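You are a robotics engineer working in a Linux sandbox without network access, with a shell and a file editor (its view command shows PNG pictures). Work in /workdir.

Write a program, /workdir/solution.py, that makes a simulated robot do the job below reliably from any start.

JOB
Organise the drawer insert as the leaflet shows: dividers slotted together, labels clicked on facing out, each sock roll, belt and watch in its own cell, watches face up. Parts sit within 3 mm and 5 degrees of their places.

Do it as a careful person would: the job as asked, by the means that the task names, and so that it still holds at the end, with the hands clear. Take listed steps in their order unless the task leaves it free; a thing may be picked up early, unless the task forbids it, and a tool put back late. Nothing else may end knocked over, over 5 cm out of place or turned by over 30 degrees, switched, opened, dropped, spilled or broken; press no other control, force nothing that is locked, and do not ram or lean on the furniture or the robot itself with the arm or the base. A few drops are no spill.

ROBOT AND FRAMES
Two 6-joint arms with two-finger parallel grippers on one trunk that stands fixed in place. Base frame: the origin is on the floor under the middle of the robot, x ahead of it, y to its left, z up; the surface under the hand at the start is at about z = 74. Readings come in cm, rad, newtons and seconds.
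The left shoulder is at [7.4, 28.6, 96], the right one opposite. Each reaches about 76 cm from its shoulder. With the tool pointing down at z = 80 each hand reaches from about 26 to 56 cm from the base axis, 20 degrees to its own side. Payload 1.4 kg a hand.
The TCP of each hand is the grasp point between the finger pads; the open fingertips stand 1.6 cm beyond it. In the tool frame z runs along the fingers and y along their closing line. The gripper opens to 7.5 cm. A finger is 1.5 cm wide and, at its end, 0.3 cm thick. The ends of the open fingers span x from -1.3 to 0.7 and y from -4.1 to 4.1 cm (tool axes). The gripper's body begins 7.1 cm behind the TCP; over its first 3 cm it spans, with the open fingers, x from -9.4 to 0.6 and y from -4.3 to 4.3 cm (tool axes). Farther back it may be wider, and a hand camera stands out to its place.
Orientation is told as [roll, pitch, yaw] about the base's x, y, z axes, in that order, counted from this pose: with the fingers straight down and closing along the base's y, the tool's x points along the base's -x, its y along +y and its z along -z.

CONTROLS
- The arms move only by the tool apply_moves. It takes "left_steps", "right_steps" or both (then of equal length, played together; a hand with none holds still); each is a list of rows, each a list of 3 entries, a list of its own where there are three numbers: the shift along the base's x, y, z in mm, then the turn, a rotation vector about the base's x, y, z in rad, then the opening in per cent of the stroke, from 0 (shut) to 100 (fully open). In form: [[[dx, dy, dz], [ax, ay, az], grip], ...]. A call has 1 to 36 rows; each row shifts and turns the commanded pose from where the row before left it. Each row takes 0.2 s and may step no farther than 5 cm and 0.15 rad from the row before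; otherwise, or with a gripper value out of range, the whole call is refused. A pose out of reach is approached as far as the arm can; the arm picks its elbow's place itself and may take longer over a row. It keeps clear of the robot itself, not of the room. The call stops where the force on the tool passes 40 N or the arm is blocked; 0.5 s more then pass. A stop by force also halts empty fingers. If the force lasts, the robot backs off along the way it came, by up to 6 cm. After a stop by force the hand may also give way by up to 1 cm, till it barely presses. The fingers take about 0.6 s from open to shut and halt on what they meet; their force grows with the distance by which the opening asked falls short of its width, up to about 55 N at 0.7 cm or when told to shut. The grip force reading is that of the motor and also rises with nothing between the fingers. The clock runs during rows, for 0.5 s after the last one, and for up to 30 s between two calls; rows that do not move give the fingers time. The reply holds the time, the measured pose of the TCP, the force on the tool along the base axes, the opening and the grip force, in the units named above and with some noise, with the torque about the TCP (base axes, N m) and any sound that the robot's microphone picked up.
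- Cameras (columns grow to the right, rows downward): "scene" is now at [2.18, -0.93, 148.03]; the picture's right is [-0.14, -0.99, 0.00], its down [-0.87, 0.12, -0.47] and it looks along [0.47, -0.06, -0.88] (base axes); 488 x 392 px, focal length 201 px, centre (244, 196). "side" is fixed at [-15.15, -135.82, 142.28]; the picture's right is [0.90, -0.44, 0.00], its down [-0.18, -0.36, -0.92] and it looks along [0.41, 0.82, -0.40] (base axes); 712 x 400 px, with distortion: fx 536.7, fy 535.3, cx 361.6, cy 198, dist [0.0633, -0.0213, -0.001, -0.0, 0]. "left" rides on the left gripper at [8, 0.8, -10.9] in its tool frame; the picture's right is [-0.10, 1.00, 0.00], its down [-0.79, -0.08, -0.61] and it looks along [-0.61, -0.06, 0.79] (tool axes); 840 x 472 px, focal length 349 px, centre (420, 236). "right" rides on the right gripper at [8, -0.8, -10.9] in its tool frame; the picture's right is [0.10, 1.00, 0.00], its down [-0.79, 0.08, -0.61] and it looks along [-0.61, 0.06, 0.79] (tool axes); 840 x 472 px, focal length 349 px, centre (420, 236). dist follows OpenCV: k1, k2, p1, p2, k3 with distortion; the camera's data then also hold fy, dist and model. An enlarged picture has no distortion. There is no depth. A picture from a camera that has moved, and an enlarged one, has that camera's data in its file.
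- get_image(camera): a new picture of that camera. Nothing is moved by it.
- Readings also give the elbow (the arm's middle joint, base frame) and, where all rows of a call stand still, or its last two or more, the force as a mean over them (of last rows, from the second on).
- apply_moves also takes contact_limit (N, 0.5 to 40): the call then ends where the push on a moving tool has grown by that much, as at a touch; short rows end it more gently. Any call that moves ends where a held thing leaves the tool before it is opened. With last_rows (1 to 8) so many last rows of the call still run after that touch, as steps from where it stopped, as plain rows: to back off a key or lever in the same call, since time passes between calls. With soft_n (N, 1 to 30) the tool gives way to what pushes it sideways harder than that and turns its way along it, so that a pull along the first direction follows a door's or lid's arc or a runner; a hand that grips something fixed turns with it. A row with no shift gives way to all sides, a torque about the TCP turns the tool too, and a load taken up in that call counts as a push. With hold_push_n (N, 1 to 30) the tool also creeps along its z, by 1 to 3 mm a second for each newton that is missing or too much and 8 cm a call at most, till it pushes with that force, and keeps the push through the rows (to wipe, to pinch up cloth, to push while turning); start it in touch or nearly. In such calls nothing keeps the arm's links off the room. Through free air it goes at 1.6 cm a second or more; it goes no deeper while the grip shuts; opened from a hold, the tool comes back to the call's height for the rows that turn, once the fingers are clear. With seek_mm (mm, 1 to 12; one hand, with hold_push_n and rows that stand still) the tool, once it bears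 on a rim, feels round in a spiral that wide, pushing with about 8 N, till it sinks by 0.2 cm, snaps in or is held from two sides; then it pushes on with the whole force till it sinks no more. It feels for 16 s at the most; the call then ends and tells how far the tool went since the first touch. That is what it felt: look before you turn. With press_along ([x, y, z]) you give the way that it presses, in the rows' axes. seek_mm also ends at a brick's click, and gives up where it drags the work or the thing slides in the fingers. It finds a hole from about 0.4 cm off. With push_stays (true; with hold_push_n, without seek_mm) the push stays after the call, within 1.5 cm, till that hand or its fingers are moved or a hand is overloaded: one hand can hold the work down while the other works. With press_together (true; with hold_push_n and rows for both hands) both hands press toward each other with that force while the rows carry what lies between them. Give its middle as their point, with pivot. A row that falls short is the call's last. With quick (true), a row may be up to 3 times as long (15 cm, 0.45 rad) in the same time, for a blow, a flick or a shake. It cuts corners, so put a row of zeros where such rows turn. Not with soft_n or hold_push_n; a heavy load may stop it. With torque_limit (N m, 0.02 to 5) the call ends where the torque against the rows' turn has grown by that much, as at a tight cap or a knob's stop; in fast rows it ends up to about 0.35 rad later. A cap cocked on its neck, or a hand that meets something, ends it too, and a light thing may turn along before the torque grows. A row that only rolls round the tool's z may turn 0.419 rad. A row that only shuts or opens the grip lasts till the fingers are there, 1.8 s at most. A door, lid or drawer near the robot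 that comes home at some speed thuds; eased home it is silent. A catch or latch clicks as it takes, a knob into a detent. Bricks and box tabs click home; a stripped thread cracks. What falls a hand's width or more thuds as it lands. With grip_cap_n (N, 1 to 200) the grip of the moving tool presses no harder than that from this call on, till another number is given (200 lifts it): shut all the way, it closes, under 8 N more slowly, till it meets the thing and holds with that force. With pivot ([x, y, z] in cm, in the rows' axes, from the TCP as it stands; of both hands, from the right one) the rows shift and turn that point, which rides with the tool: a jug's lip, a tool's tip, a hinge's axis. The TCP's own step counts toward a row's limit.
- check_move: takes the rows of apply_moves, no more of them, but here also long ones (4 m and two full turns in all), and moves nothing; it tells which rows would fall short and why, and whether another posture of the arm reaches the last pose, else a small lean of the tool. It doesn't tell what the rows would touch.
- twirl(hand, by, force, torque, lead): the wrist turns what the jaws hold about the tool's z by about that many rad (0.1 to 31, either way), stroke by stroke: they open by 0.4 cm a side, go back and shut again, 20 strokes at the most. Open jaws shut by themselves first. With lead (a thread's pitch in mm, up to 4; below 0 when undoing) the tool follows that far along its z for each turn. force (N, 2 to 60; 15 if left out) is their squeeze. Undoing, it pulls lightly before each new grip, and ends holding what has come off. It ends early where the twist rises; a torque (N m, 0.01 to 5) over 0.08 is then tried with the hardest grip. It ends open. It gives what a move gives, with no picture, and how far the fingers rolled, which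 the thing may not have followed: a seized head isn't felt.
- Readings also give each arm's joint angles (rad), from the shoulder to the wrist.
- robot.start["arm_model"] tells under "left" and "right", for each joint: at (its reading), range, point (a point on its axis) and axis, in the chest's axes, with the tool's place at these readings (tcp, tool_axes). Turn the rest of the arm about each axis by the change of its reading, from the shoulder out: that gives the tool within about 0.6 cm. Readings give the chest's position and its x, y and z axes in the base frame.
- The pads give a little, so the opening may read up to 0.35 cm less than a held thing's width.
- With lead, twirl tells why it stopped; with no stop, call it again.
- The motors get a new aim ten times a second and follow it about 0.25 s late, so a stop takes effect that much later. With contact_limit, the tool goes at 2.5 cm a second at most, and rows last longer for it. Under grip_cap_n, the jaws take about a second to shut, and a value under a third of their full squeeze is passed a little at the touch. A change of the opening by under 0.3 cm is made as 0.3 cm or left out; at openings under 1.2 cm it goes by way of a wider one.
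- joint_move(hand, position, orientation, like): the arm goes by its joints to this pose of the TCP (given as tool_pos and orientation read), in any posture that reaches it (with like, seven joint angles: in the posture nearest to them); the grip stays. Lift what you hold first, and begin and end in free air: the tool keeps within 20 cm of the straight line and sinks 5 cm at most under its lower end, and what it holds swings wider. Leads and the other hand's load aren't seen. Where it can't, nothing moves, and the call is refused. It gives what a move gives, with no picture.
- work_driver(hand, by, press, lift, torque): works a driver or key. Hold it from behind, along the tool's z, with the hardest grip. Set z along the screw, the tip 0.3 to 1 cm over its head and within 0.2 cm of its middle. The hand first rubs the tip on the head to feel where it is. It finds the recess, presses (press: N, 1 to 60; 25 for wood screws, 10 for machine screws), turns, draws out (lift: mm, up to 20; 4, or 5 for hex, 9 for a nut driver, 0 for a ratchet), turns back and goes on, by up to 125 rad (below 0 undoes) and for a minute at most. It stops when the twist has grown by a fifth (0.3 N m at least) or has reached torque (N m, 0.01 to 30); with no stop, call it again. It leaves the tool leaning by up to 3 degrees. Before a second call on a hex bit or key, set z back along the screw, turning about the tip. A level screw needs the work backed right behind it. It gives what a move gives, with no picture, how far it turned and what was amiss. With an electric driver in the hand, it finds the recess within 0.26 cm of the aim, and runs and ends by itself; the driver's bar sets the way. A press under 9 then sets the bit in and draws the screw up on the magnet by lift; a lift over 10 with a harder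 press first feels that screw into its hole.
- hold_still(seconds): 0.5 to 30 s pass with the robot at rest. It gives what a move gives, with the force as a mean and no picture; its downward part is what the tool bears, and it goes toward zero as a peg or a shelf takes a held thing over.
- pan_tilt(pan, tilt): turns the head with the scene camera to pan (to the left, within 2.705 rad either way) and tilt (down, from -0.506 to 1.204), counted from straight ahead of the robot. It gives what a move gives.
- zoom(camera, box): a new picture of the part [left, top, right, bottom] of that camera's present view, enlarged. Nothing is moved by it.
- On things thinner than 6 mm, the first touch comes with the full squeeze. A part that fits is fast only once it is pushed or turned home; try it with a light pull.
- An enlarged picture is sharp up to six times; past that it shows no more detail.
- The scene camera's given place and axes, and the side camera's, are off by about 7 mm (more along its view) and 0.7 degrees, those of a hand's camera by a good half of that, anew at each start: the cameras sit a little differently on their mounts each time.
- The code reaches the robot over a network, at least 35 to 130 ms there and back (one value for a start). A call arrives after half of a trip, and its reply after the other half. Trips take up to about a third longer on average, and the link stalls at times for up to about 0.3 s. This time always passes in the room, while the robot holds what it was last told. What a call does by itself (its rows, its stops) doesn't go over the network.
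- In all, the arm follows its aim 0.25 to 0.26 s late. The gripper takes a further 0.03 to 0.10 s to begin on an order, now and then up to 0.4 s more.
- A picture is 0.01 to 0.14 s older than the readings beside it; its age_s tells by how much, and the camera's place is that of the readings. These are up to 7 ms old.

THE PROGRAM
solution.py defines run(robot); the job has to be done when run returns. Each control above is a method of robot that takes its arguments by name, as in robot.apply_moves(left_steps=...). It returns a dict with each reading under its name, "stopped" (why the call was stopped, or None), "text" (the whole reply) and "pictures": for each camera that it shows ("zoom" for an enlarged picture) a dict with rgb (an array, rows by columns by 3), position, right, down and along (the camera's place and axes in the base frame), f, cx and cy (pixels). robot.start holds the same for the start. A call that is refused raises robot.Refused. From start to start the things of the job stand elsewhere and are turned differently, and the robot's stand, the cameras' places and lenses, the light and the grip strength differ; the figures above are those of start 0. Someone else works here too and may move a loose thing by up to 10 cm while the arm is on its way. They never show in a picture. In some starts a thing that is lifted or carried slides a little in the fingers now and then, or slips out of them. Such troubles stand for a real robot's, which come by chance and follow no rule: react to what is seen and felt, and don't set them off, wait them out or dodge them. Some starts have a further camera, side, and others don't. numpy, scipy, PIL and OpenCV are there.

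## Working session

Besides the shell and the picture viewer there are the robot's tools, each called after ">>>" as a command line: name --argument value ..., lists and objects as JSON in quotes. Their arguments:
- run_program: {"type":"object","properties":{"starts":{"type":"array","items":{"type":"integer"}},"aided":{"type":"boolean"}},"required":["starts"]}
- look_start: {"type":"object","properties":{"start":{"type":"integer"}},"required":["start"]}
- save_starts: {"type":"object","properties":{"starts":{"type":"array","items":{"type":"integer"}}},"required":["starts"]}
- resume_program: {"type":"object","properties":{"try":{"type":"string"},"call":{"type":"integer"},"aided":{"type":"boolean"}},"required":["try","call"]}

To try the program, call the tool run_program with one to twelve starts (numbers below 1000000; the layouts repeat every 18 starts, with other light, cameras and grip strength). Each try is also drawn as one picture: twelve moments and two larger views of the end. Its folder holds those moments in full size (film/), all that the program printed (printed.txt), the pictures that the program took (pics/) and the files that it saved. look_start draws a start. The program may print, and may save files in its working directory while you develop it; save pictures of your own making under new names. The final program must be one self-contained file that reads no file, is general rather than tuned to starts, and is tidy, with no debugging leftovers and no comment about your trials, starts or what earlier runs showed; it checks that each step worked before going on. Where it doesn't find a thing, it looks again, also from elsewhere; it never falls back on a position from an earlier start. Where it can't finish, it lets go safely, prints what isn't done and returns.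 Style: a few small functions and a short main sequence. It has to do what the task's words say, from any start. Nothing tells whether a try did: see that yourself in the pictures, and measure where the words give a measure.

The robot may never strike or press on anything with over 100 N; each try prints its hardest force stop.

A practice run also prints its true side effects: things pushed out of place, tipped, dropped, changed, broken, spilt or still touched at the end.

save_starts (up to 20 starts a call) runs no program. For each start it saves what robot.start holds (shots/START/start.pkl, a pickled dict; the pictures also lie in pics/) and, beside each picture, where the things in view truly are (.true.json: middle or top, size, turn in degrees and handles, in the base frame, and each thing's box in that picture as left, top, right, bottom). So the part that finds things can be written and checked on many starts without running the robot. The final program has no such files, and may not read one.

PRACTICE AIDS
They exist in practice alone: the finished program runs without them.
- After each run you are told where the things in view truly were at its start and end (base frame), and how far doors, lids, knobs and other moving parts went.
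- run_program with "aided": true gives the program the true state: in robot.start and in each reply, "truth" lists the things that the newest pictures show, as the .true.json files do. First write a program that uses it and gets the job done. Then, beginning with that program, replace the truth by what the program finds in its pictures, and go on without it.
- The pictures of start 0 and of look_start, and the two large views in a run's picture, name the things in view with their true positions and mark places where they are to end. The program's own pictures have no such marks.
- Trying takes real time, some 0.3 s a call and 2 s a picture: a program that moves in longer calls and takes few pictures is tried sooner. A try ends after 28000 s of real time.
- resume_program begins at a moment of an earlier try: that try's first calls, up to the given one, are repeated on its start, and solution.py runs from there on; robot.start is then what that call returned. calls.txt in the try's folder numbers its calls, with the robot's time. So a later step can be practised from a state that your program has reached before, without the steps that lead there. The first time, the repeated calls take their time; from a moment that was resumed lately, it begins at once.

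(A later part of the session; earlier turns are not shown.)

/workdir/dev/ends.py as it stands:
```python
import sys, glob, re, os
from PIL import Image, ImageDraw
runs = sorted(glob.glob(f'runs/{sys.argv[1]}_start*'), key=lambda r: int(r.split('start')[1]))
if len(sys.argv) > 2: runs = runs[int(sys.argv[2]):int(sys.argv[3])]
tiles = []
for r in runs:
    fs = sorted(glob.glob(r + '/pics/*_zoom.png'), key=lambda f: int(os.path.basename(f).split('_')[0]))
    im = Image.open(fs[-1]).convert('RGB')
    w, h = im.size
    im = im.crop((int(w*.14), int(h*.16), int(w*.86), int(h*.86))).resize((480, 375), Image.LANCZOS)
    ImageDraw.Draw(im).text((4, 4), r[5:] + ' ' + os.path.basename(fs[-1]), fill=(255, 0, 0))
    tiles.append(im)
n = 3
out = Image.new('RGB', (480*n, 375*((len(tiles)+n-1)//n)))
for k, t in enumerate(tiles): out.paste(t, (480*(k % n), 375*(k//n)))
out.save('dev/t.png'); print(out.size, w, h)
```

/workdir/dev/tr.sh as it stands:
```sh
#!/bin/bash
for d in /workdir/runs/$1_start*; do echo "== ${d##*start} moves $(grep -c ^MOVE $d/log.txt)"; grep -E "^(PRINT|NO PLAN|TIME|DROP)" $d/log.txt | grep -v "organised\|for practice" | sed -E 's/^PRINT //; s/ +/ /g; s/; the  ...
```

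>>> run_program --starts '[197,199,204,205,206,207,208,209,210,211,212,215]'

```text
start 197: the program ran to its end; ended at 2684 s after 1177 calls; force stops 0; side effects: none; picture: runs/055_start197/film.png
truly, at the start (base frame, cm): drawer insert middle [45.5, -4.0, 78.0], turned -90.0 degrees; long divider middle [47.5, 16.5, 76.8], turned 0.0 degrees; long divider middle [47.5, 20.3, 76.8], turned 0.0 degrees; short divider middle [47.5, 24.1, 76.8], turned 0.0 degrees; short divider middle [47.5, 27.9, 76.8], turned 0.0 degrees; short divider middle [47.5, 31.7, 76.8], turned 0.0 degrees; sock roll middle [51.1, -24.6, 77.2], turned 173.0 degrees; sock roll middle [32.4, -37.2, 77.2], turned 23.0 degrees; sock roll middle [51.9, -43.6, 77.2], turned -84.0 degrees; sock roll middle [43.2, -26.0, 77.2], turned -96.0 degrees; sock roll middle [62.2, -30.0, 77.2], turned -38.0 degrees; sock roll middle [43.2, -43.6, 77.2], turned -84.0 degrees; coiled belt middle [61.8, -53.8, 75.5], turned -55.0 degrees; coiled belt middle [34.5, -26.0, 76.3], turned 20.0 degrees; coiled belt middle [43.2, -34.8, 76.3], turned 130.0 degrees; padded watch middle [62.8, -22.1, 77.0], turned 2.0 degrees
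truly, at the end (base frame, cm): drawer insert middle [45.5, -3.9, 78.0], turned -90.0 degrees; long divider middle [49.4, -3.9, 77.6], turned -90.0 degrees; long divider middle [41.4, -3.9, 77.6], turned -90.0 degrees; short divider middle [45.5, -11.4, 77.6], turned 0.0 degrees; short divider middle [45.5, -3.9, 77.6], turned 0.0 degrees; short divider middle [45.5, 3.6, 77.6], turned 0.0 degrees; sock roll middle [53.4, 7.2, 78.0], turned 91.0 degrees; sock roll middle [45.5, 7.3, 78.0], turned 89.0 degrees; sock roll middle [37.4, 7.3, 78.0], turned 90.0 degrees; sock roll middle [53.5, -0.2, 78.0], turned -89.0 degrees; sock roll middle [45.3, -0.2, 78.0], turned -89.0 degrees; sock roll middle [37.5, -0.3, 78.0], turned 91.0 degrees; coiled belt middle [53.5, -7.6, 77.1], turned -85.0 degrees; coiled belt middle [45.4, -7.7, 77.1], turned 155.0 degrees; coiled belt middle [37.4, -7.6, 77.1], turned -155.0 degrees; padded watch middle [53.4, -15.2, 77.8], turned 90.0 degrees
The drawer insert is organised.

start 199: the program ran to its end; ended at 3171 s after 1475 calls; force stops 0; side effects: none; picture: runs/055_start199/film.png
truly, at the start (base frame, cm): drawer insert middle [45.9, -4.0, 78.0], turned -91.0 degrees; long divider middle [48.2, 16.4, 76.8], turned -1.0 degrees; long divider middle [48.2, 20.2, 76.8], turned -1.0 degrees; short divider middle [48.3, 24.0, 76.8], turned -1.0 degrees; short divider middle [48.4, 27.8, 76.8], turned -1.0 degrees; short divider middle [48.4, 31.6, 76.8], turned -1.0 degrees; sock roll middle [51.9, -26.1, 77.2], turned -97.0 degrees; sock roll middle [34.4, -34.7, 77.2], turned -91.0 degrees; sock roll middle [51.7, -43.7, 77.2], turned -85.0 degrees; sock roll middle [43.2, -26.0, 77.2],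 turned -97.0 degrees; sock roll middle [60.5, -35.1, 77.2], turned -91.0 degrees; sock roll middle [43.0, -43.6, 77.2], turned -85.0 degrees; coiled belt middle [60.6, -48.8, 76.2], turned 144.0 degrees; coiled belt middle [34.5, -25.9, 76.3], turned 19.0 degrees; coiled belt middle [43.1, -34.8, 76.3], turned 129.0 degrees; padded watch middle [62.1, -25.4, 77.0], turned 55.0 degrees
truly, at the end (base frame, cm): drawer insert middle [45.8, -4.0, 78.0], turned -91.0 degrees; long divider middle [49.8, -4.1, 77.6], turned -91.0 degrees; long divider middle [41.8, -4.0, 77.6], turned -91.0 degrees; short divider middle [45.7, -11.5, 77.6], turned -1.0 degrees; short divider middle [45.8, -4.0, 77.6], turned -1.0 degrees; short divider middle [45.9, 3.4, 77.6], turned -1.0 degrees; sock roll middle [53.9, 7.1, 78.0], turned -92.0 degrees; sock roll middle [46.0, 7.2, 78.0], turned -90.0 degrees; sock roll middle [38.0, 7.3, 78.0], turned 90.0 degrees; sock roll middle [53.8, -0.4, 78.0], turned -91.0 degrees; sock roll middle [45.9, -0.2, 78.0], turned -90.0 degrees; sock roll middle [37.8, -0.2, 78.0], turned 89.0 degrees; coiled belt middle [53.7, -7.8, 77.1], turned -146.0 degrees; coiled belt middle [45.7, -7.6, 77.1], turned -176.0 degrees; coiled belt middle [37.9, -7.7, 77.1], turned -70.0 degrees; padded watch middle [53.7, -15.4, 77.8], turned 89.0 degrees
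The drawer insert is organised.

start 204: the program ran to its end; ended at 2491 s after 1129 calls; force stops 0; side effects: none; picture: runs/055_start204/film.png
truly, at the start (base frame, cm): drawer insert middle [39.9, 1.9, 78.0], turned -90.0 degrees; long divider middle [41.8, 22.4, 76.8], turned 0.0 degrees; long divider middle [41.8, 26.2, 76.8], turned 0.0 degrees; short divider middle [41.8, 30.0, 76.8], turned 0.0 degrees; short divider middle [41.8, 33.8, 76.8], turned 0.0 degrees; short divider middle [41.7, 37.6, 76.8], turned 0.0 degrees; sock roll middle [46.4, -20.1, 77.2], turned -96.0 degrees; sock roll middle [29.0, -28.9, 77.2], turned -90.0 degrees; sock roll middle [44.6, -37.2, 77.2], turned 177.0 degrees; sock roll middle [37.7, -20.1, 77.2], turned -96.0 degrees; sock roll middle [57.0, -29.2, 77.2], turned 92.0 degrees; sock roll middle [37.7, -37.7, 77.2], turned -84.0 degrees; coiled belt middle [51.8, -48.8, 75.5], turned 57.0 degrees; coiled belt middle [28.9, -20.1, 76.3], turned 20.0 degrees; coiled belt middle [37.7, -28.9, 76.3], turned 130.0 degrees; padded watch middle [57.3, -21.2, 77.0], turned -62.0 degrees
truly, at the end (base frame, cm): drawer insert middle [39.9, 2.0, 78.0], turned -90.0 degrees; long divider middle [43.9, 2.0, 77.6], turned -90.0 degrees; long divider middle [35.9, 2.0, 77.6], turned -90.0 degrees; short divider middle [39.9, -5.5, 77.6], turned 0.0 degrees; short divider middle [39.8, 1.9, 77.6], turned 0.0 degrees; short divider middle [39.9, 9.5, 77.6], turned 0.0 degrees; sock roll middle [47.9, 13.3, 78.0], turned -89.0 degrees; sock roll middle [39.9, 13.3, 78.0], turned -91.0 degrees; sock roll middle [31.8, 13.2, 78.0], turned -90.0 degrees; sock roll middle [47.8, 5.7, 78.0], turned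 -89.0 degrees; sock roll middle [39.8, 5.6, 78.0], turned 90.0 degrees; sock roll middle [32.0, 5.6, 78.0], turned 91.0 degrees; coiled belt middle [48.0, -1.8, 77.1], turned 41.0 degrees; coiled belt middle [39.9, -1.7, 77.1], turned 155.0 degrees; coiled belt middle [31.8, -1.9, 77.1], turned -125.0 degrees; padded watch middle [47.8, -9.3, 77.8], turned -90.0 degrees
The drawer insert is organised.

start 205: the program ran to its end; ended at 3051 s after 1488 calls; force stops 0; side effects: none; picture: runs/055_start205/film.png
truly, at the start (base frame, cm): drawer insert middle [45.5, -4.0, 78.0], turned -90.0 degrees; long divider middle [47.5, 16.5, 76.8], turned 0.0 degrees; long divider middle [47.5, 20.3, 76.8], turned 0.0 degrees; short divider middle [47.5, 24.1, 76.8], turned 0.0 degrees; short divider middle [47.5, 27.9, 76.8], turned 0.0 degrees; short divider middle [47.5, 31.7, 76.8], turned 0.0 degrees; sock roll middle [51.9, -26.0, 77.2], turned -96.0 degrees; sock roll middle [31.8, -39.0, 77.2], turned -148.0 degrees; sock roll middle [51.9, -43.6, 77.2], turned -84.0 degrees; sock roll middle [43.2, -26.0, 77.2], turned -96.0 degrees; sock roll middle [60.6, -34.8, 77.2], turned -90.0 degrees; sock roll middle [42.3, -45.5, 77.2], turned 7.0 degrees; coiled belt middle [62.1, -46.1, 76.3], turned -130.0 degrees; coiled belt middle [32.0, -29.2, 76.3], turned 178.0 degrees; coiled belt middle [43.2, -34.8, 76.3], turned 130.0 degrees; padded watch middle [60.6, -26.0, 77.0], turned -90.0 degrees
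truly, at the end (base frame, cm): drawer insert middle [45.5, -3.9, 78.0], turned -90.0 degrees; long divider middle [49.5, -3.9, 77.6], turned -90.0 degrees; long divider middle [41.5, -3.9, 77.6], turned -90.0 degrees; short divider middle [45.5, -11.4, 77.6], turned 0.0 degrees; short divider middle [45.5, -3.9, 77.6], turned 0.0 degrees; short divider middle [45.5, 3.6, 77.6], turned 0.0 degrees; sock roll middle [53.4, 7.2, 78.0], turned -89.0 degrees; sock roll middle [45.6, 7.3, 78.0], turned -90.0 degrees; sock roll middle [37.5, 7.4, 78.0], turned 90.0 degrees; sock roll middle [53.4, -0.1, 78.0], turned -91.0 degrees; sock roll middle [45.5, -0.2, 78.0], turned -90.0 degrees; sock roll middle [37.5, -0.1, 78.0], turned 90.0 degrees; coiled belt middle [53.5, -7.7, 77.1], turned -74.0 degrees; coiled belt middle [45.5, -7.6, 77.1], turned 170.0 degrees; coiled belt middle [37.5, -7.7, 77.1], turned 85.0 degrees; padded watch middle [53.3, -15.1, 77.8], turned -90.0 degrees
The drawer insert is organised.

start 206: the program ran to its end; ended at 3520 s after 1510 calls; force stops 0; side effects: none; picture: runs/055_start206/film.png
truly, at the start (base frame, cm): drawer insert middle [35.5, 6.0, 78.0], turned -90.0 degrees; long divider middle [37.5, 26.5, 76.8], turned 0.0 degrees; long divider middle [37.5, 30.3, 76.8], turned 0.0 degrees; short divider middle [37.5, 34.1, 76.8], turned 0.0 degrees; short divider middle [37.5, 37.9, 76.8], turned 0.0 degrees; short divider middle [37.5, 41.7, 76.8], turned 0.0 degrees; sock roll middle [41.9, -16.0, 77.2], turned -96.0 degrees; sock roll middle [24.6, -26.9, 77.2], turned 15.0 degrees; sock roll middle [41.9, -33.6, 77.2], turned -84.0 degrees; sock roll middle [33.2, -16.0, 77.2], turned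 -96.0 degrees; sock roll middle [51.5, -29.4, 77.2], turned 112.0 degrees; sock roll middle [28.9, -37.3, 77.2], turned -101.0 degrees; coiled belt middle [47.1, -43.5, 75.5], turned 95.0 degrees; coiled belt middle [24.5, -16.0, 76.3], turned 20.0 degrees; coiled belt middle [33.2, -24.8, 76.3], turned 130.0 degrees; padded watch middle [50.9, -13.7, 77.0], turned -173.0 degrees
truly, at the end (base frame, cm): drawer insert middle [35.5, 6.0, 78.0], turned -90.0 degrees; long divider middle [39.5, 6.0, 77.6], turned -90.0 degrees; long divider middle [31.5, 6.0, 77.6], turned -90.0 degrees; short divider middle [35.5, -1.5, 77.6], turned 0.0 degrees; short divider middle [35.4, 6.0, 77.6], turned 0.0 degrees; short divider middle [35.4, 13.5, 77.6], turned 0.0 degrees; sock roll middle [43.4, 17.3, 78.0], turned -90.0 degrees; sock roll middle [35.5, 17.2, 78.0], turned 89.0 degrees; sock roll middle [27.3, 17.2, 78.0], turned 90.0 degrees; sock roll middle [43.5, 9.7, 78.0], turned -90.0 degrees; sock roll middle [35.5, 9.9, 78.0], turned -91.0 degrees; sock roll middle [27.4, 9.9, 78.0], turned 90.0 degrees; coiled belt middle [43.6, 2.4, 77.1], turned 64.0 degrees; coiled belt middle [35.5, 2.3, 77.1], turned 50.0 degrees; coiled belt middle [27.5, 2.3, 77.1], turned -141.0 degrees; padded watch middle [43.4, -5.3, 77.8], turned -90.0 degrees
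The drawer insert is organised.

start 207: the program ran to its end; ended at 2470 s after 1080 calls; force stops 0; side effects: none; picture: runs/055_start207/film.png
truly, at the start (base frame, cm): drawer insert middle [40.5, 6.0, 78.0], turned -90.0 degrees; long divider middle [42.5, 26.5, 76.8], turned 0.0 degrees; long divider middle [42.5, 30.3, 76.8], turned 0.0 degrees; short divider middle [42.5, 34.1, 76.8], turned 0.0 degrees; short divider middle [42.5, 37.9, 76.8], turned 0.0 degrees; short divider middle [42.5, 41.7, 76.8], turned 0.0 degrees; sock roll middle [46.9, -16.0, 77.2], turned -96.0 degrees; sock roll middle [29.5, -24.8, 77.2], turned -90.0 degrees; sock roll middle [46.9, -33.6, 77.2], turned -84.0 degrees; sock roll middle [38.2, -16.0, 77.2], turned -96.0 degrees; sock roll middle [48.2, -41.6, 76.4], turned 169.0 degrees; sock roll middle [39.5, -39.4, 76.9], turned -109.0 degrees; coiled belt middle [58.8, -43.0, 75.5], turned 5.0 degrees; coiled belt middle [31.0, -16.0, 76.3], turned -85.0 degrees; coiled belt middle [38.2, -24.8, 76.3], turned 130.0 degrees; padded watch middle [56.3, -32.4, 77.0], turned 89.0 degrees
truly, at the end (base frame, cm): drawer insert middle [40.5, 6.0, 78.0], turned -90.0 degrees; long divider middle [44.5, 6.0, 77.6], turned -90.0 degrees; long divider middle [36.5, 6.0, 77.6], turned -90.0 degrees; short divider middle [40.5, -1.5, 77.6], turned 0.0 degrees; short divider middle [40.5, 6.1, 77.6], turned 0.0 degrees; short divider middle [40.5, 13.5, 77.6], turned 0.0 degrees; sock roll middle [48.6, 17.2, 78.0], turned -89.0 degrees; sock roll middle [40.6, 17.3, 78.0], turned -90.0 degrees; sock roll middle [32.5, 17.3, 78.0], turned 91.0 degrees; sock roll middle [48.6, 9.7, 78.0], turned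 -91.0 degrees; sock roll middle [40.5, 9.8, 78.0], turned -91.0 degrees; sock roll middle [32.5, 9.7, 78.0], turned 91.0 degrees; coiled belt middle [48.5, 2.4, 77.1], turned 62.0 degrees; coiled belt middle [40.5, 2.2, 77.1], turned -10.0 degrees; coiled belt middle [32.4, 2.4, 77.1], turned -155.0 degrees; padded watch middle [48.5, -5.2, 77.8], turned 90.0 degrees
The drawer insert is organised.

start 208: the program ran to its end; ended at 2376 s after 1026 calls; force stops 0; side effects: none; picture: runs/055_start208/film.png
truly, at the start (base frame, cm): drawer insert middle [40.5, 1.0, 78.0], turned -90.0 degrees; long divider middle [42.5, 21.5, 76.8], turned 0.0 degrees; long divider middle [42.5, 25.3, 76.8], turned 0.0 degrees; short divider middle [42.5, 29.1, 76.8], turned 0.0 degrees; short divider middle [42.5, 32.9, 76.8], turned 0.0 degrees; short divider middle [42.5, 36.7, 76.8], turned 0.0 degrees; sock roll middle [46.9, -21.0, 77.2], turned -96.0 degrees; sock roll middle [29.5, -29.8, 77.2], turned -90.0 degrees; sock roll middle [46.9, -38.6, 77.2], turned -84.0 degrees; sock roll middle [38.2, -21.0, 77.2], turned -96.0 degrees; sock roll middle [54.7, -30.8, 77.2], turned -33.0 degrees; sock roll middle [38.2, -38.6, 77.2], turned -84.0 degrees; coiled belt middle [57.2, -41.8, 76.3], turned 132.0 degrees; coiled belt middle [30.5, -20.7, 76.3], turned -7.0 degrees; coiled belt middle [38.2, -29.8, 76.3], turned 130.0 degrees; padded watch middle [55.6, -21.0, 77.0], turned -90.0 degrees
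truly, at the end (base frame, cm): drawer insert middle [40.5, 1.1, 78.0], turned -90.0 degrees; long divider middle [44.5, 1.1, 77.6], turned -90.0 degrees; long divider middle [36.5, 1.1, 77.6], turned -90.0 degrees; short divider middle [40.5, -6.4, 77.6], turned 0.0 degrees; short divider middle [40.5, 1.1, 77.6], turned 0.0 degrees; short divider middle [40.5, 8.6, 77.6], turned 0.0 degrees; sock roll middle [48.5, 12.3, 78.0], turned -90.0 degrees; sock roll middle [40.4, 12.2, 78.0], turned -90.0 degrees; sock roll middle [32.4, 12.3, 78.0], turned 89.0 degrees; sock roll middle [48.6, 4.8, 78.0], turned -91.0 degrees; sock roll middle [40.4, 4.8, 78.0], turned 89.0 degrees; sock roll middle [32.4, 4.8, 78.0], turned 90.0 degrees; coiled belt middle [48.6, -2.6, 77.1], turned -148.0 degrees; coiled belt middle [40.5, -2.6, 77.1], turned 83.0 degrees; coiled belt middle [32.4, -2.7, 77.1], turned -95.0 degrees; padded watch middle [48.4, -10.3, 77.8], turned -90.0 degrees
The drawer insert is organised.

start 209: the program ran to its end; ended at 2735 s after 1206 calls; force stops 0; side effects: none; picture: runs/055_start209/film.png
truly, at the start (base frame, cm): drawer insert middle [45.5, 6.0, 78.0], turned -90.0 degrees; long divider middle [47.5, 26.5, 76.8], turned 0.0 degrees; long divider middle [47.5, 30.3, 76.8], turned 0.0 degrees; short divider middle [47.5, 34.1, 76.8], turned 0.0 degrees; short divider middle [47.5, 37.9, 76.8], turned 0.0 degrees; short divider middle [47.5, 41.7, 76.8], turned 0.0 degrees; sock roll middle [51.9, -16.0, 77.2], turned -96.0 degrees; sock roll middle [34.5, -24.8, 77.2], turned -90.0 degrees; sock roll middle [51.9, -33.6, 77.2], turned -84.0 degrees; sock roll middle [43.2, -16.0, 77.2], turned -96.0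 degrees; sock roll middle [59.5, -31.2, 77.2], turned -106.0 degrees; sock roll middle [43.2, -33.6, 77.2], turned -84.0 degrees; coiled belt middle [61.9, -42.4, 75.5], turned 108.0 degrees; coiled belt middle [34.5, -16.0, 76.3], turned 20.0 degrees; coiled belt middle [43.2, -24.8, 76.3], turned 130.0 degrees; padded watch middle [59.8, -18.8, 77.0], turned 15.0 degrees
truly, at the end (base frame, cm): drawer insert middle [45.5, 6.1, 78.0], turned -90.0 degrees; long divider middle [49.5, 6.1, 77.6], turned -90.0 degrees; long divider middle [41.5, 6.1, 77.6], turned -90.0 degrees; short divider middle [45.5, -1.4, 77.6], turned 0.0 degrees; short divider middle [45.5, 6.1, 77.6], turned 0.0 degrees; short divider middle [45.5, 13.5, 77.6], turned 0.0 degrees; sock roll middle [53.5, 17.2, 78.0], turned -91.0 degrees; sock roll middle [45.4, 17.3, 78.0], turned -91.0 degrees; sock roll middle [37.6, 17.2, 78.0], turned 90.0 degrees; sock roll middle [53.6, 9.6, 78.0], turned -87.0 degrees; sock roll middle [45.5, 9.8, 78.0], turned -92.0 degrees; sock roll middle [37.5, 9.8, 78.0], turned 90.0 degrees; coiled belt middle [53.4, 2.2, 77.1], turned 123.0 degrees; coiled belt middle [45.4, 2.2, 77.1], turned 5.0 degrees; coiled belt middle [37.6, 2.4, 77.1], turned 70.0 degrees; padded watch middle [53.4, -5.2, 77.8], turned 91.0 degrees
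The drawer insert is organised.

start 210: the program ran to its end; ended at 3059 s after 1353 calls; force stops 0; side effects: none; picture: runs/055_start210/film.png
truly, at the start (base frame, cm): drawer insert middle [50.4, -3.5, 78.0], turned -92.0 degrees; long divider middle [53.0, 17.0, 76.8], turned -2.0 degrees; long divider middle [53.1, 20.8, 76.8], turned -2.0 degrees; short divider middle [53.2, 24.6, 76.8], turned -2.0 degrees; short divider middle [53.4, 28.4, 76.8], turned -2.0 degrees; short divider middle [53.5, 32.2, 76.8], turned -2.0 degrees; sock roll middle [56.2, -25.6, 77.2], turned -98.0 degrees; sock roll middle [38.6, -33.9, 77.2], turned -92.0 degrees; sock roll middle [55.7, -43.2, 77.2], turned -86.0 degrees; sock roll middle [47.5, -25.4, 77.2], turned -98.0 degrees; sock roll middle [64.7, -34.7, 77.2], turned -92.0 degrees; sock roll middle [47.0, -43.0, 77.2], turned -86.0 degrees; coiled belt middle [61.1, -52.8, 75.5], turned 11.0 degrees; coiled belt middle [35.9, -25.7, 76.3], turned 85.0 degrees; coiled belt middle [47.3, -34.2, 76.3], turned 128.0 degrees; padded watch middle [64.9, -25.9, 77.0], turned -92.0 degrees
truly, at the end (base frame, cm): drawer insert middle [50.5, -3.4, 78.0], turned -92.0 degrees; long divider middle [54.4, -3.5, 77.6], turned -92.0 degrees; long divider middle [46.5, -3.2, 77.6], turned -92.0 degrees; short divider middle [50.2, -10.9, 77.6], turned -2.0 degrees; short divider middle [50.5, -3.3, 77.6], turned -2.0 degrees; short divider middle [50.7, 4.1, 77.6], turned -2.0 degrees; sock roll middle [58.9, 7.6, 78.0], turned -92.0 degrees; sock roll middle [50.9, 7.8, 78.0], turned -93.0 degrees; sock roll middle [42.8, 8.1, 78.0], turned 89.0 degrees; sock roll middle [58.5, 0.2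, 78.0], turned -93.0 degrees; sock roll middle [50.6, 0.4, 78.0], turned -92.0 degrees; sock roll middle [42.6, 0.7, 78.0], turned 87.0 degrees; coiled belt middle [58.2, -7.4, 77.1], turned 101.0 degrees; coiled belt middle [50.3, -7.1, 77.1], turned 118.0 degrees; coiled belt middle [42.4, -6.8, 77.1], turned 158.0 degrees; padded watch middle [58.1, -14.9, 77.8], turned -92.0 degrees
The drawer insert is organised.

start 211: the program ran to its end; ended at 3647 s after 1710 calls; force stops 0; side effects: none; picture: runs/055_start211/film.png
truly, at the start (base frame, cm): drawer insert middle [45.5, 11.0, 78.0], turned -90.0 degrees; long divider middle [47.5, 31.5, 76.8], turned 0.0 degrees; long divider middle [47.5, 35.3, 76.8], turned 0.0 degrees; short divider middle [47.5, 39.1, 76.8], turned 0.0 degrees; short divider middle [47.5, 42.9, 76.8], turned 0.0 degrees; short divider middle [47.5, 46.7, 76.8], turned 0.0 degrees; sock roll middle [51.9, -11.0, 77.2], turned -96.0 degrees; sock roll middle [34.5, -19.8, 77.2], turned -90.0 degrees; sock roll middle [51.9, -28.6, 77.2], turned -84.0 degrees; sock roll middle [43.2, -11.0, 77.2], turned -96.0 degrees; sock roll middle [60.6, -19.8, 77.2], turned -90.0 degrees; sock roll middle [43.6, -30.3, 77.2], turned -58.0 degrees; coiled belt middle [62.8, -32.3, 76.3], turned -76.0 degrees; coiled belt middle [34.5, -11.0, 76.3], turned 20.0 degrees; coiled belt middle [43.2, -19.8, 76.3], turned 130.0 degrees; padded watch middle [60.6, -11.0, 77.0], turned -90.0 degrees
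truly, at the end (base frame, cm): drawer insert middle [45.6, 11.0, 78.0], turned -90.0 degrees; long divider middle [49.5, 11.0, 77.6], turned -90.0 degrees; long divider middle [41.6, 11.0, 77.6], turned -90.0 degrees; short divider middle [45.5, 3.6, 77.6], turned 0.0 degrees; short divider middle [45.6, 11.0, 77.6], turned 0.0 degrees; short divider middle [45.6, 18.6, 77.6], turned 0.0 degrees; sock roll middle [53.6, 22.2, 78.0], turned -90.0 degrees; sock roll middle [45.6, 22.4, 78.0], turned -90.0 degrees; sock roll middle [37.7, 22.2, 78.0], turned -90.0 degrees; sock roll middle [53.5, 14.8, 78.0], turned -91.0 degrees; sock roll middle [45.6, 14.7, 78.0], turned -90.0 degrees; sock roll middle [37.6, 14.7, 78.0], turned 90.0 degrees; coiled belt middle [53.7, 7.2, 77.1], turned -80.0 degrees; coiled belt middle [45.6, 7.3, 77.1], turned 95.0 degrees; coiled belt middle [37.7, 7.4, 77.1], turned 87.0 degrees; padded watch middle [53.5, -0.3, 77.8], turned 87.0 degrees
The drawer insert is organised.

start 212: the program ran to its end; ended at 2897 s after 1276 calls; force stops 0; side effects: none; picture: runs/055_start212/film.png
truly, at the start (base frame, cm): drawer insert middle [45.5, 6.0, 78.0], turned -90.0 degrees; long divider middle [47.5, 26.5, 76.8], turned 0.0 degrees; long divider middle [47.5, 30.3, 76.8], turned 0.0 degrees; short divider middle [47.5, 34.1, 76.8], turned 0.0 degrees; short divider middle [47.5, 37.9, 76.8], turned 0.0 degrees; short divider middle [47.5, 41.7, 76.8], turned 0.0 degrees; sock roll middle [51.9, -16.0, 77.2], turned -96.0 degrees; sock roll middle [34.5, -24.8, 77.2], turned -90.0 degrees; sock roll middle [51.9, -33.6, 77.2], turned -84.0 degrees; sock roll middle [43.2, -16.0, 77.2], turned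 -96.0 degrees; sock roll middle [60.1, -19.6, 77.2], turned -54.0 degrees; sock roll middle [40.5, -34.5, 77.2], turned 7.0 degrees; coiled belt middle [60.6, -33.6, 76.3], turned -90.0 degrees; coiled belt middle [34.5, -16.0, 76.3], turned 20.0 degrees; coiled belt middle [43.2, -24.8, 76.3], turned 130.0 degrees; padded watch middle [55.6, -43.5, 76.2], turned 174.0 degrees
truly, at the end (base frame, cm): drawer insert middle [45.5, 5.9, 78.0], turned -90.0 degrees; long divider middle [49.5, 5.9, 77.6], turned -90.0 degrees; long divider middle [41.5, 5.9, 77.6], turned -90.0 degrees; short divider middle [45.5, -1.6, 77.6], turned 0.0 degrees; short divider middle [45.4, 5.9, 77.6], turned 0.0 degrees; short divider middle [45.4, 13.4, 77.6], turned 0.0 degrees; sock roll middle [53.4, 17.3, 78.0], turned -90.0 degrees; sock roll middle [45.4, 17.2, 78.0], turned -91.0 degrees; sock roll middle [37.5, 17.1, 78.0], turned 91.0 degrees; sock roll middle [53.5, 9.8, 78.0], turned -91.0 degrees; sock roll middle [45.6, 9.8, 78.0], turned -89.0 degrees; sock roll middle [37.4, 9.8, 78.0], turned 90.0 degrees; coiled belt middle [53.6, 2.2, 77.1], turned -30.0 degrees; coiled belt middle [45.5, 2.3, 77.1], turned 50.0 degrees; coiled belt middle [37.4, 2.3, 77.1], turned -96.0 degrees; padded watch middle [53.5, -5.4, 77.8], turned -88.0 degrees
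The drawer insert is organised.

start 215: the program ran to its end; ended at 2790 s after 1251 calls; force stops 0; side effects: none; picture: runs/055_start215/film.png
truly, at the start (base frame, cm): drawer insert middle [45.5, -4.0, 78.0], turned -90.0 degrees; long divider middle [47.5, 16.5, 76.8], turned 0.0 degrees; long divider middle [47.5, 20.3, 76.8], turned 0.0 degrees; short divider middle [47.5, 24.1, 76.8], turned 0.0 degrees; short divider middle [47.5, 27.9, 76.8], turned 0.0 degrees; short divider middle [47.5, 31.7, 76.8], turned 0.0 degrees; sock roll middle [51.1, -24.6, 77.2], turned 173.0 degrees; sock roll middle [32.4, -37.2, 77.2], turned 23.0 degrees; sock roll middle [51.9, -43.6, 77.2], turned -84.0 degrees; sock roll middle [43.2, -26.0, 77.2], turned -96.0 degrees; sock roll middle [62.2, -30.0, 77.2], turned -38.0 degrees; sock roll middle [43.2, -43.6, 77.2], turned -84.0 degrees; coiled belt middle [61.8, -53.8, 75.5], turned -55.0 degrees; coiled belt middle [34.5, -26.0, 76.3], turned 20.0 degrees; coiled belt middle [43.2, -34.8, 76.3], turned 130.0 degrees; padded watch middle [62.8, -22.1, 77.0], turned 2.0 degrees
truly, at the end (base frame, cm): drawer insert middle [45.5, -4.0, 78.0], turned -90.0 degrees; long divider middle [49.5, -4.0, 77.6], turned -90.0 degrees; long divider middle [41.5, -3.9, 77.6], turned -90.0 degrees; short divider middle [45.5, -11.4, 77.6], turned 0.0 degrees; short divider middle [45.5, -3.9, 77.6], turned 0.0 degrees; short divider middle [45.5, 3.5, 77.6], turned 0.0 degrees; sock roll middle [53.6, 7.2, 78.0], turned 90.0 degrees; sock roll middle [45.6, 7.2, 78.0], turned 89.0 degrees; sock roll middle [37.5, 7.2, 78.0], turned 90.0 degrees; sock roll middle [53.6, -0.3, 78.0], turned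 -91.0 degrees; sock roll middle [45.6, -0.2, 78.0], turned -90.0 degrees; sock roll middle [37.6, -0.2, 78.0], turned 91.0 degrees; coiled belt middle [53.5, -7.7, 77.1], turned -72.0 degrees; coiled belt middle [45.4, -7.7, 77.1], turned -145.0 degrees; coiled belt middle [37.6, -7.7, 77.1], turned 81.0 degrees; padded watch middle [53.5, -15.1, 77.8], turned 90.0 degrees
The drawer insert is organised.
```

```bash
cd /workdir; dev/tr.sh 055; python dev/ends.py 055
```

```text
== 197 moves 26
== 199 moves 27
259 pink label: the left arm stopped: stopped in row 8 (left hand): the held thing left the tool
565 white sock: it is not where it was
1144 cream belt: the fingers did not catch it
== 204 moves 24
== 205 moves 27
283 pink label: the left arm stopped: stopped in row 27 (left hand): the held thing left the tool
1236 gold watch: the fingers do not get down beside it
== 206 moves 34
452 yellow label: the left arm stopped: stopped in row 1 (left hand): the held thing left the tool
653 grey sock: the left arm stopped: row 3 (row 3: the arm would meet the robot's body; short by 0.4 cm and 0.
662 grey sock: the right arm stopped: row 19 (row 19: the arm would meet the robot's body; short by 0.1 cm and
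671 grey sock: the right arm stopped: row 8 (row 8: the arm would meet the robot's body; short by 0.3 cm and 0
689 grey sock: the left arm stopped: row 3 (row 3: the arm would meet the robot's body; short by 0.5 cm and 0.
698 grey sock: the right arm stopped: row 19 (row 19: the arm would meet the robot's body; short by 0.1 cm and
765 pink sock: it is not where it was
950 grey sock: the right arm stopped: row 19 (row 19: the arm would meet the robot's body; short by 0.1 cm and
959 grey sock: the right arm stopped: row 8 (row 8: the arm would meet the robot's body; short by 0.3 cm and 0
1320 blue watch: the fingers do not get down beside it
1334 blue watch: the right arm stopped: row 7 (row 7: the arm would meet the robot's body; short by 0.8 cm and
== 207 moves 23
== 208 moves 25
492 white sock: it is not where it was
== 209 moves 29
572 white sock: it is not where it was
== 210 moves 28
== 211 moves 34
870 black belt: the hand has caught on something; trying again
884 black belt: the hand has caught on something; trying again
898 black belt: the hand has caught on something; trying again
906 black belt: the hand has caught on something
965 black belt: the hand has caught on something; trying again
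979 black belt: the hand has caught on something; trying again
993 black belt: the hand has caught on something; trying again
1007 black belt: the hand has caught on something
1091 black belt: the left arm stopped: stopped in row 10 (left hand): the held thing left the tool
1256 cream belt: it is not where it was
1347 gold watch: the fingers do not get down beside it
1576 red watch: the fingers do not get down beside it
1606 red watch: the fingers do not get down beside it
== 212 moves 27
716 pink sock: the fingers do not get down beside it
1081 gold watch: it is not where it was
== 215 moves 26
(1440, 1500) 488 392
```

View /workdir/dev/t.png

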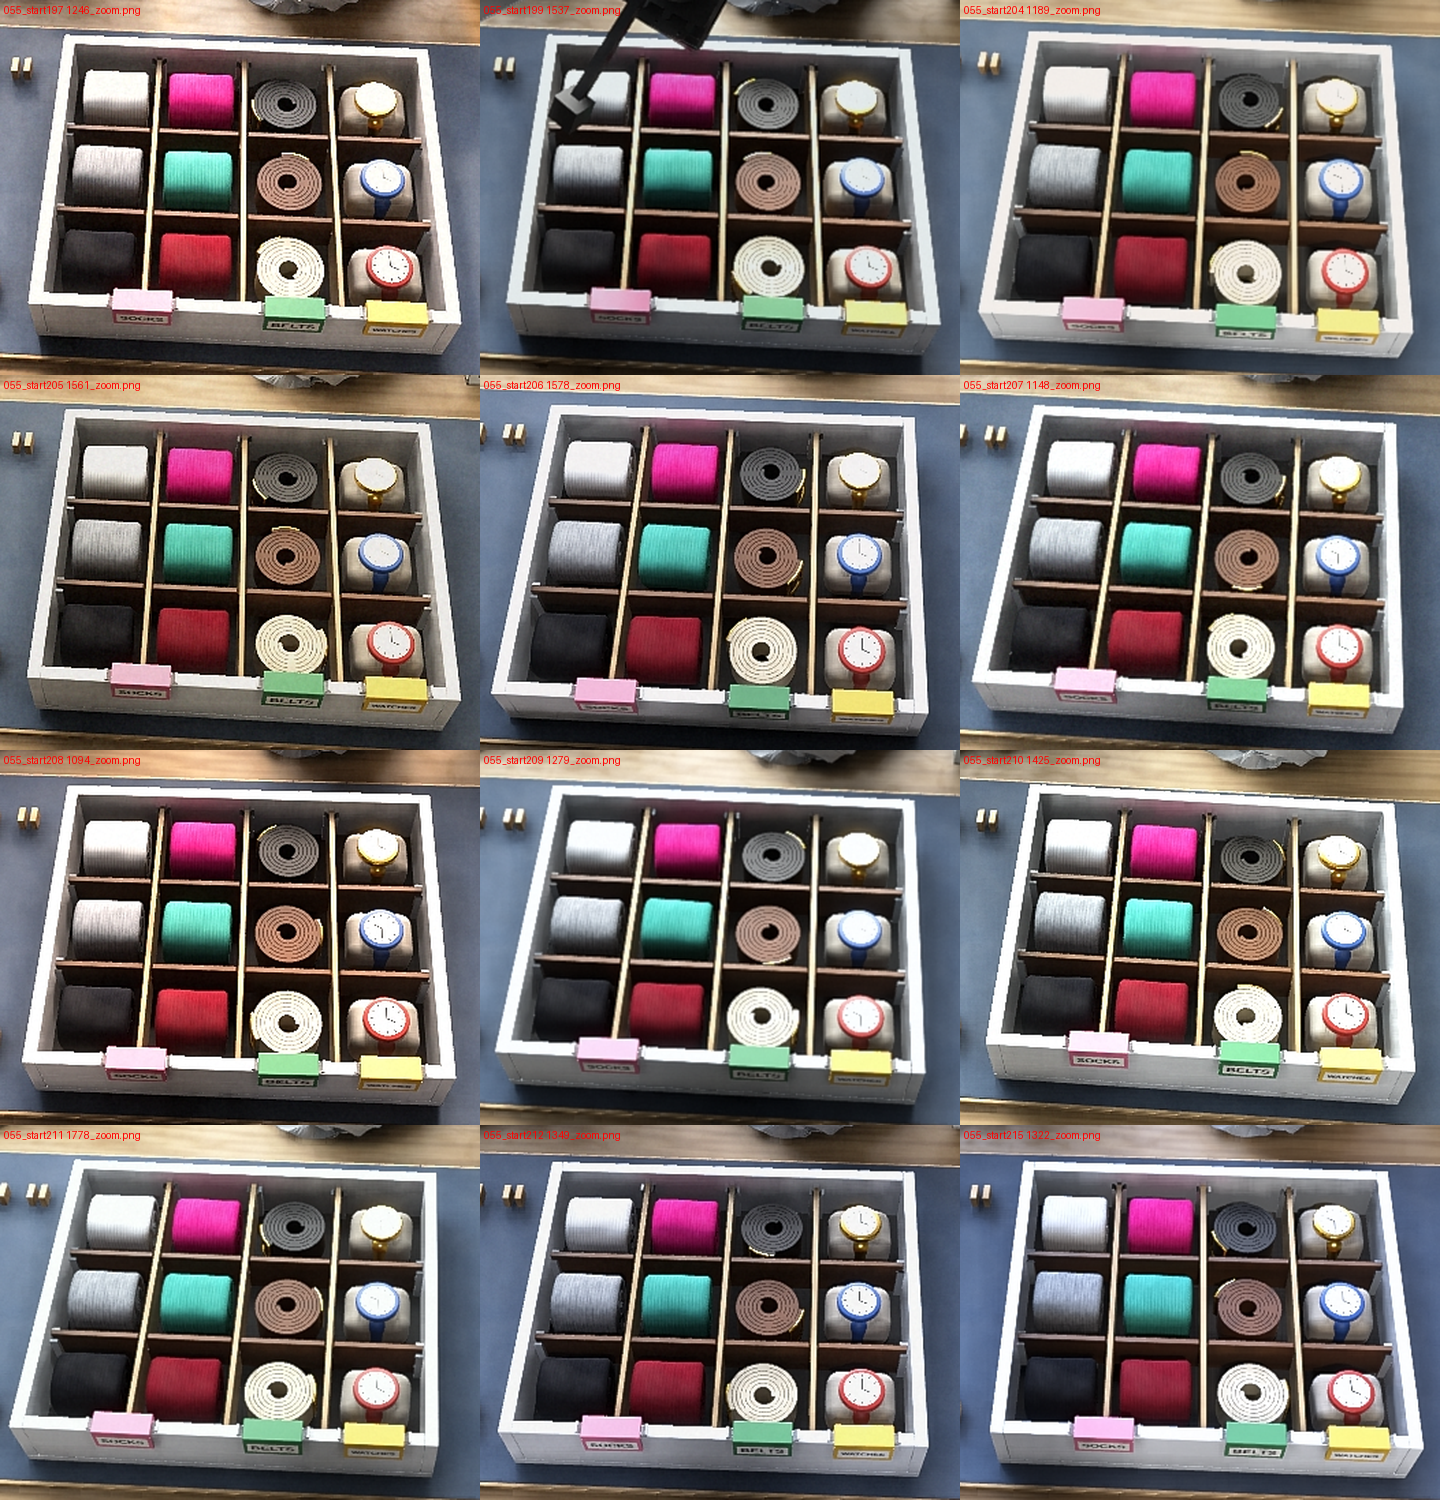

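```bash
cd /workdir && awk '/checkpoint white_sock/{p=1} /checkpoint grey_sock/{p=0} /checkpoint red_sock/{p=1} p' runs/055_start206/log.txt | grep -v "^TROUBLE\|^PRINT\|  insert\|   item" | cut -c1-230 | head -70; grep "^# 13[23]" runs/055_start206/log.txt | cut -c1-250; grep -n "PLATFORM" src/*.py; sed -n '/^def viewing_poses/,/^class/p' src/f_bench.py
```

```text
checkpoint white_sock 647
MOVE grey sock 647 left 5.6 from [-10.9  -32.9   -0.12] [yaw -75 lean 35] to [ 0.   11.25  1.4 ] [yaw -0 lean 35] set_down t 1370.5
look 650 left share 0.34 at [-11.39 -30.13  11.58] moved [0. 0. 0.] [0. 0. 0.] t 0.8
# 653 apply_moves ["row 3 (row 3: the arm would meet the robot's body; short by 0.4 cm and 0.0 rad)"]
look 661 right share 0.74 at [ -9.84 -36.26  12.  ] moved [-0.08  0.02  0.11] [-0.12  0.02  0.05] t 0.1
# 662 apply_moves ["row 19 (row 19: the arm would meet the robot's body; short by 0.1 cm and 0.052 rad)"]
look 668 right share 0.61 at [ -8.   -34.59  11.93] moved [0.03 0.02 0.11] [-0.08  0.02 -0.03] t 0.1
look 670 right share 0.69 at [-12.82 -36.49  11.5 ] moved [-0.17  0.02 -0.02] [ 0.11  0.24 -0.16] t 0.1
# 671 apply_moves ["row 8 (row 8: the arm would meet the robot's body; short by 0.3 cm and 0.052 rad)"]
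look 677 right share 0.66 at [ -7.56 -33.78  11.83] moved [0.04 0.   0.07] [-0.01  0.04  0.01] t 0.1
look 679 right share 0.65 at [-11.67 -36.72  11.44] moved [-0.1   0.   -0.01] [ 0.    0.08 -0.08] t 0.1
look 681 right share 0.69 at [-12.46 -29.08  11.47] moved [0.01 0.04 0.02] [ 0.2  -0.04 -0.01] t 0.1
  examined 681 grey sock [1.02 0.77] [-10.91 -32.95   2.44] up 1.00
  judged grey sock 45.53 75.3 False
MOVE grey sock 681 left 5.6 from [-10.91 -32.95   0.  ] [yaw -75 lean 35] to [ 0.   11.25  1.9 ] [yaw -0 lean 35] set_down t 1402.8
look 687 left share 0.31 at [-11.49 -30.09  11.26] moved [0. 0. 0.] [0. 0. 0.] t 0.8
# 689 apply_moves ["row 3 (row 3: the arm would meet the robot's body; short by 0.5 cm and 0.0 rad)"]
look 697 right share 0.64 at [-10.06 -36.12  11.72] moved [ 0.01 -0.   -0.01] [0.01 0.07 0.03] t 0.1
# 698 apply_moves ["row 19 (row 19: the arm would meet the robot's body; short by 0.1 cm and 0.07 rad)"]
checkpoint red_sock 943
look 949 right share 0.79 at [-10.14 -36.18  11.55] moved [ 0.02 -0.02  0.02] [-0.07  0.   -0.02] t 0.1
# 950 apply_moves ["row 19 (row 19: the arm would meet the robot's body; short by 0.1 cm and 0.052 rad)"]
look 956 right share 0.65 at [ -8.03 -34.54  11.87] moved [ 0.    0.01 -0.  ] [ 0.   -0.02 -0.02] t 0.1
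look 958 right share 0.74 at [-12.46 -36.51  11.56] moved [-0.03  0.    0.01] [ 0.02  0.05 -0.03] t 0.2
# 959 apply_moves ["row 8 (row 8: the arm would meet the robot's body; short by 0.3 cm and 0.052 rad)"]
look 965 right share 0.69 at [ -7.52 -33.77  11.75] moved [0.01 0.   0.  ] [ 0.04 -0.02  0.  ] t 0.1
look 967 right share 0.67 at [-11.5  -36.76  11.55] moved [-0.03  0.    0.  ] [ 0.    0.06 -0.03] t 0.1
look 969 right share 0.80 at [-12.45 -29.07  11.36] moved [-0.   -0.01 -0.04] [0.09 0.02 0.01] t 0.1
  examined 969 grey sock [0.91 0.74] [-10.9  -32.95   2.39] up 1.00
  judged grey sock 45.53 75.3 False
MOVE grey sock 969 right 4.9 from [-10.9  -32.95   0.  ] [yaw 15 lean 0] to [ -4.   -24.     0.15] [yaw 90 lean 0] set_down t 2163.2
look 972 right share 0.69 at [-11.02 -33.05  11.08] moved [-0.03 -0.04  0.04] [-0.08  0.09 -0.02] t 0.1
  picked 976 width 4.74 of 4.9 force 17.6 [-0.15 -0.03 -0.16]
look 979 right share 0.63 at [ -4.1  -24.32  10.2 ] moved [-0.03 -0.01  0.  ] [-0.05 -0.   -0.05] t 0.1
  measure grey sock (0.49, array([-0.01, -0.09,  0.18]), array([ 0.3,  0. , -0. ]))
  set down [-0.08 -0.01  0.06] [-0.09  0.16  0.06]
  room 0.8
look 990 right share 0.76 at [ -4.79 -20.7   11.73] moved [-0.01  0.02 -0.01] [ 0.07  0.   -0.02] t 0.1
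look 992 right share 0.70 at [ -8.   -24.55  11.63] moved [ 0.03 -0.    0.01] [ 0.01  0.05 -0.01] t 0.1
look 994 right share 0.65 at [ -0.75 -26.48  11.59] moved [ 0.02 -0.    0.02] [-0.03 -0.07 -0.02] t 0.1
  examined 994 grey sock [0.92 0.73] [ -4.13 -23.77   2.38] up 1.00
  judged grey sock 35.27 0.2 False
MOVE grey sock 994 left 4.9 from [ -4.13 -23.77   0.  ] [yaw -90 lean 28] to [ 0.   11.25  0.95] [yaw -90 lean 28] set_down t 2115.2
look 999 left share 0.64 at [ -3.87 -21.69  10.73] moved [-0.04 -0.01  0.06] [-0.03 -0.05 -0.  ] t 0.1
  picked 1006 width 4.72 of 4.9 force 16.1 [ 0.03 -0.04  0.09]
look 1010 left share 0.74 at [-0.27 11.7  10.97] moved [ 0.02 -0.04  0.03] [ 0.04 -0.08  0.02] t 0.2
  measure grey sock (0.59, array([-0.  ,  0.11,  0.25]), array([-0.1,  0. , -0. ])) (0.59, array([0.  , 0.14, 0.2 ]), array([ 1.3, -0. , -0.1]))
  set down [ 0.04 -0.03 -0.07] [-0.15 -0.08 -0.17]
  room 0.43
look 1024 left share 0.81 at [ 0.1   7.8  12.61] moved [ 0.02 -0.03 -0.02] [-0.04 -0.01 -0.05] t 0.2
look 1026 left share 0.71 at [-2.3  14.35 12.42] moved [ 0.02 -0.02  0.03] [ 0.05 -0.11  0.02] t 0.2
look 1028 left share 0.77 at [-3.95 10.87 12.37] moved [-0.03  0.02 -0.03] [ 0.01  0.06 -0.02] t 0.2
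  examined 1028 grey sock [1.12 0.92] [ 0.05 11.21  3.18] up 1.00
  judged grey sock 0.07 0.7 True
# 1334 apply_moves ["row 7 (row 7: the arm would meet the robot's body; short by 0.8 cm and 0.017 rad)"]
# 1336 apply_moves ["row 1 (row 1: the arm would meet the robot's body; short by 0.6 cm and 0.017 rad)"]
src/b_models.py:77:PLATFORM = Shape([(box((-30, 15.3), (-47, 47), (78, 85.4)), (42, 43, 46))], 1.5)
src/f_bench.py:133:        self.head, self.limits = view, [Thing(PLATFORM, base), Thing(PLATFORM, base @ shift(1.3)), LEAFLET]
def viewing_poses(arm, point, back):
    """Poses that show a point to an open hand's camera; they also aim short of one that lies far out."""
    home, mount = (arm.calibration.foot[:3, 3] - point) * (1, 1, 0), arm.calibration.mount
    shorts = range(0, 16, 3) if norm(home) > 55 or point[0] > 20 else [0]
    turns = itertools.product(range(-150, 151, 15), (-20, -10, 0, 10, 20, 32, 45), (0, -22, 22, -42, 42))

    def in_sight(target):
        x, y, z = apply(inv(mount), target)
        sight = np.linspace(mount[:3, 3], target, 30)
        return (abs(x) < 0.9 * z and abs(y) < 0.5 * z
                and all(part.distance(sight).min() > 1.1 for part in hand_parts(np.eye(4), 7.5)))

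    poses = [hand_pose(point + short * home / norm(home), *np.multiply(angles, DEG)) @ shift(z=-back)
             for angles in turns for short in shorts]
    return [T for T in poses if arm.room(T) > 0.12 and in_sight(apply(inv(T), point))]


class Bench:
```

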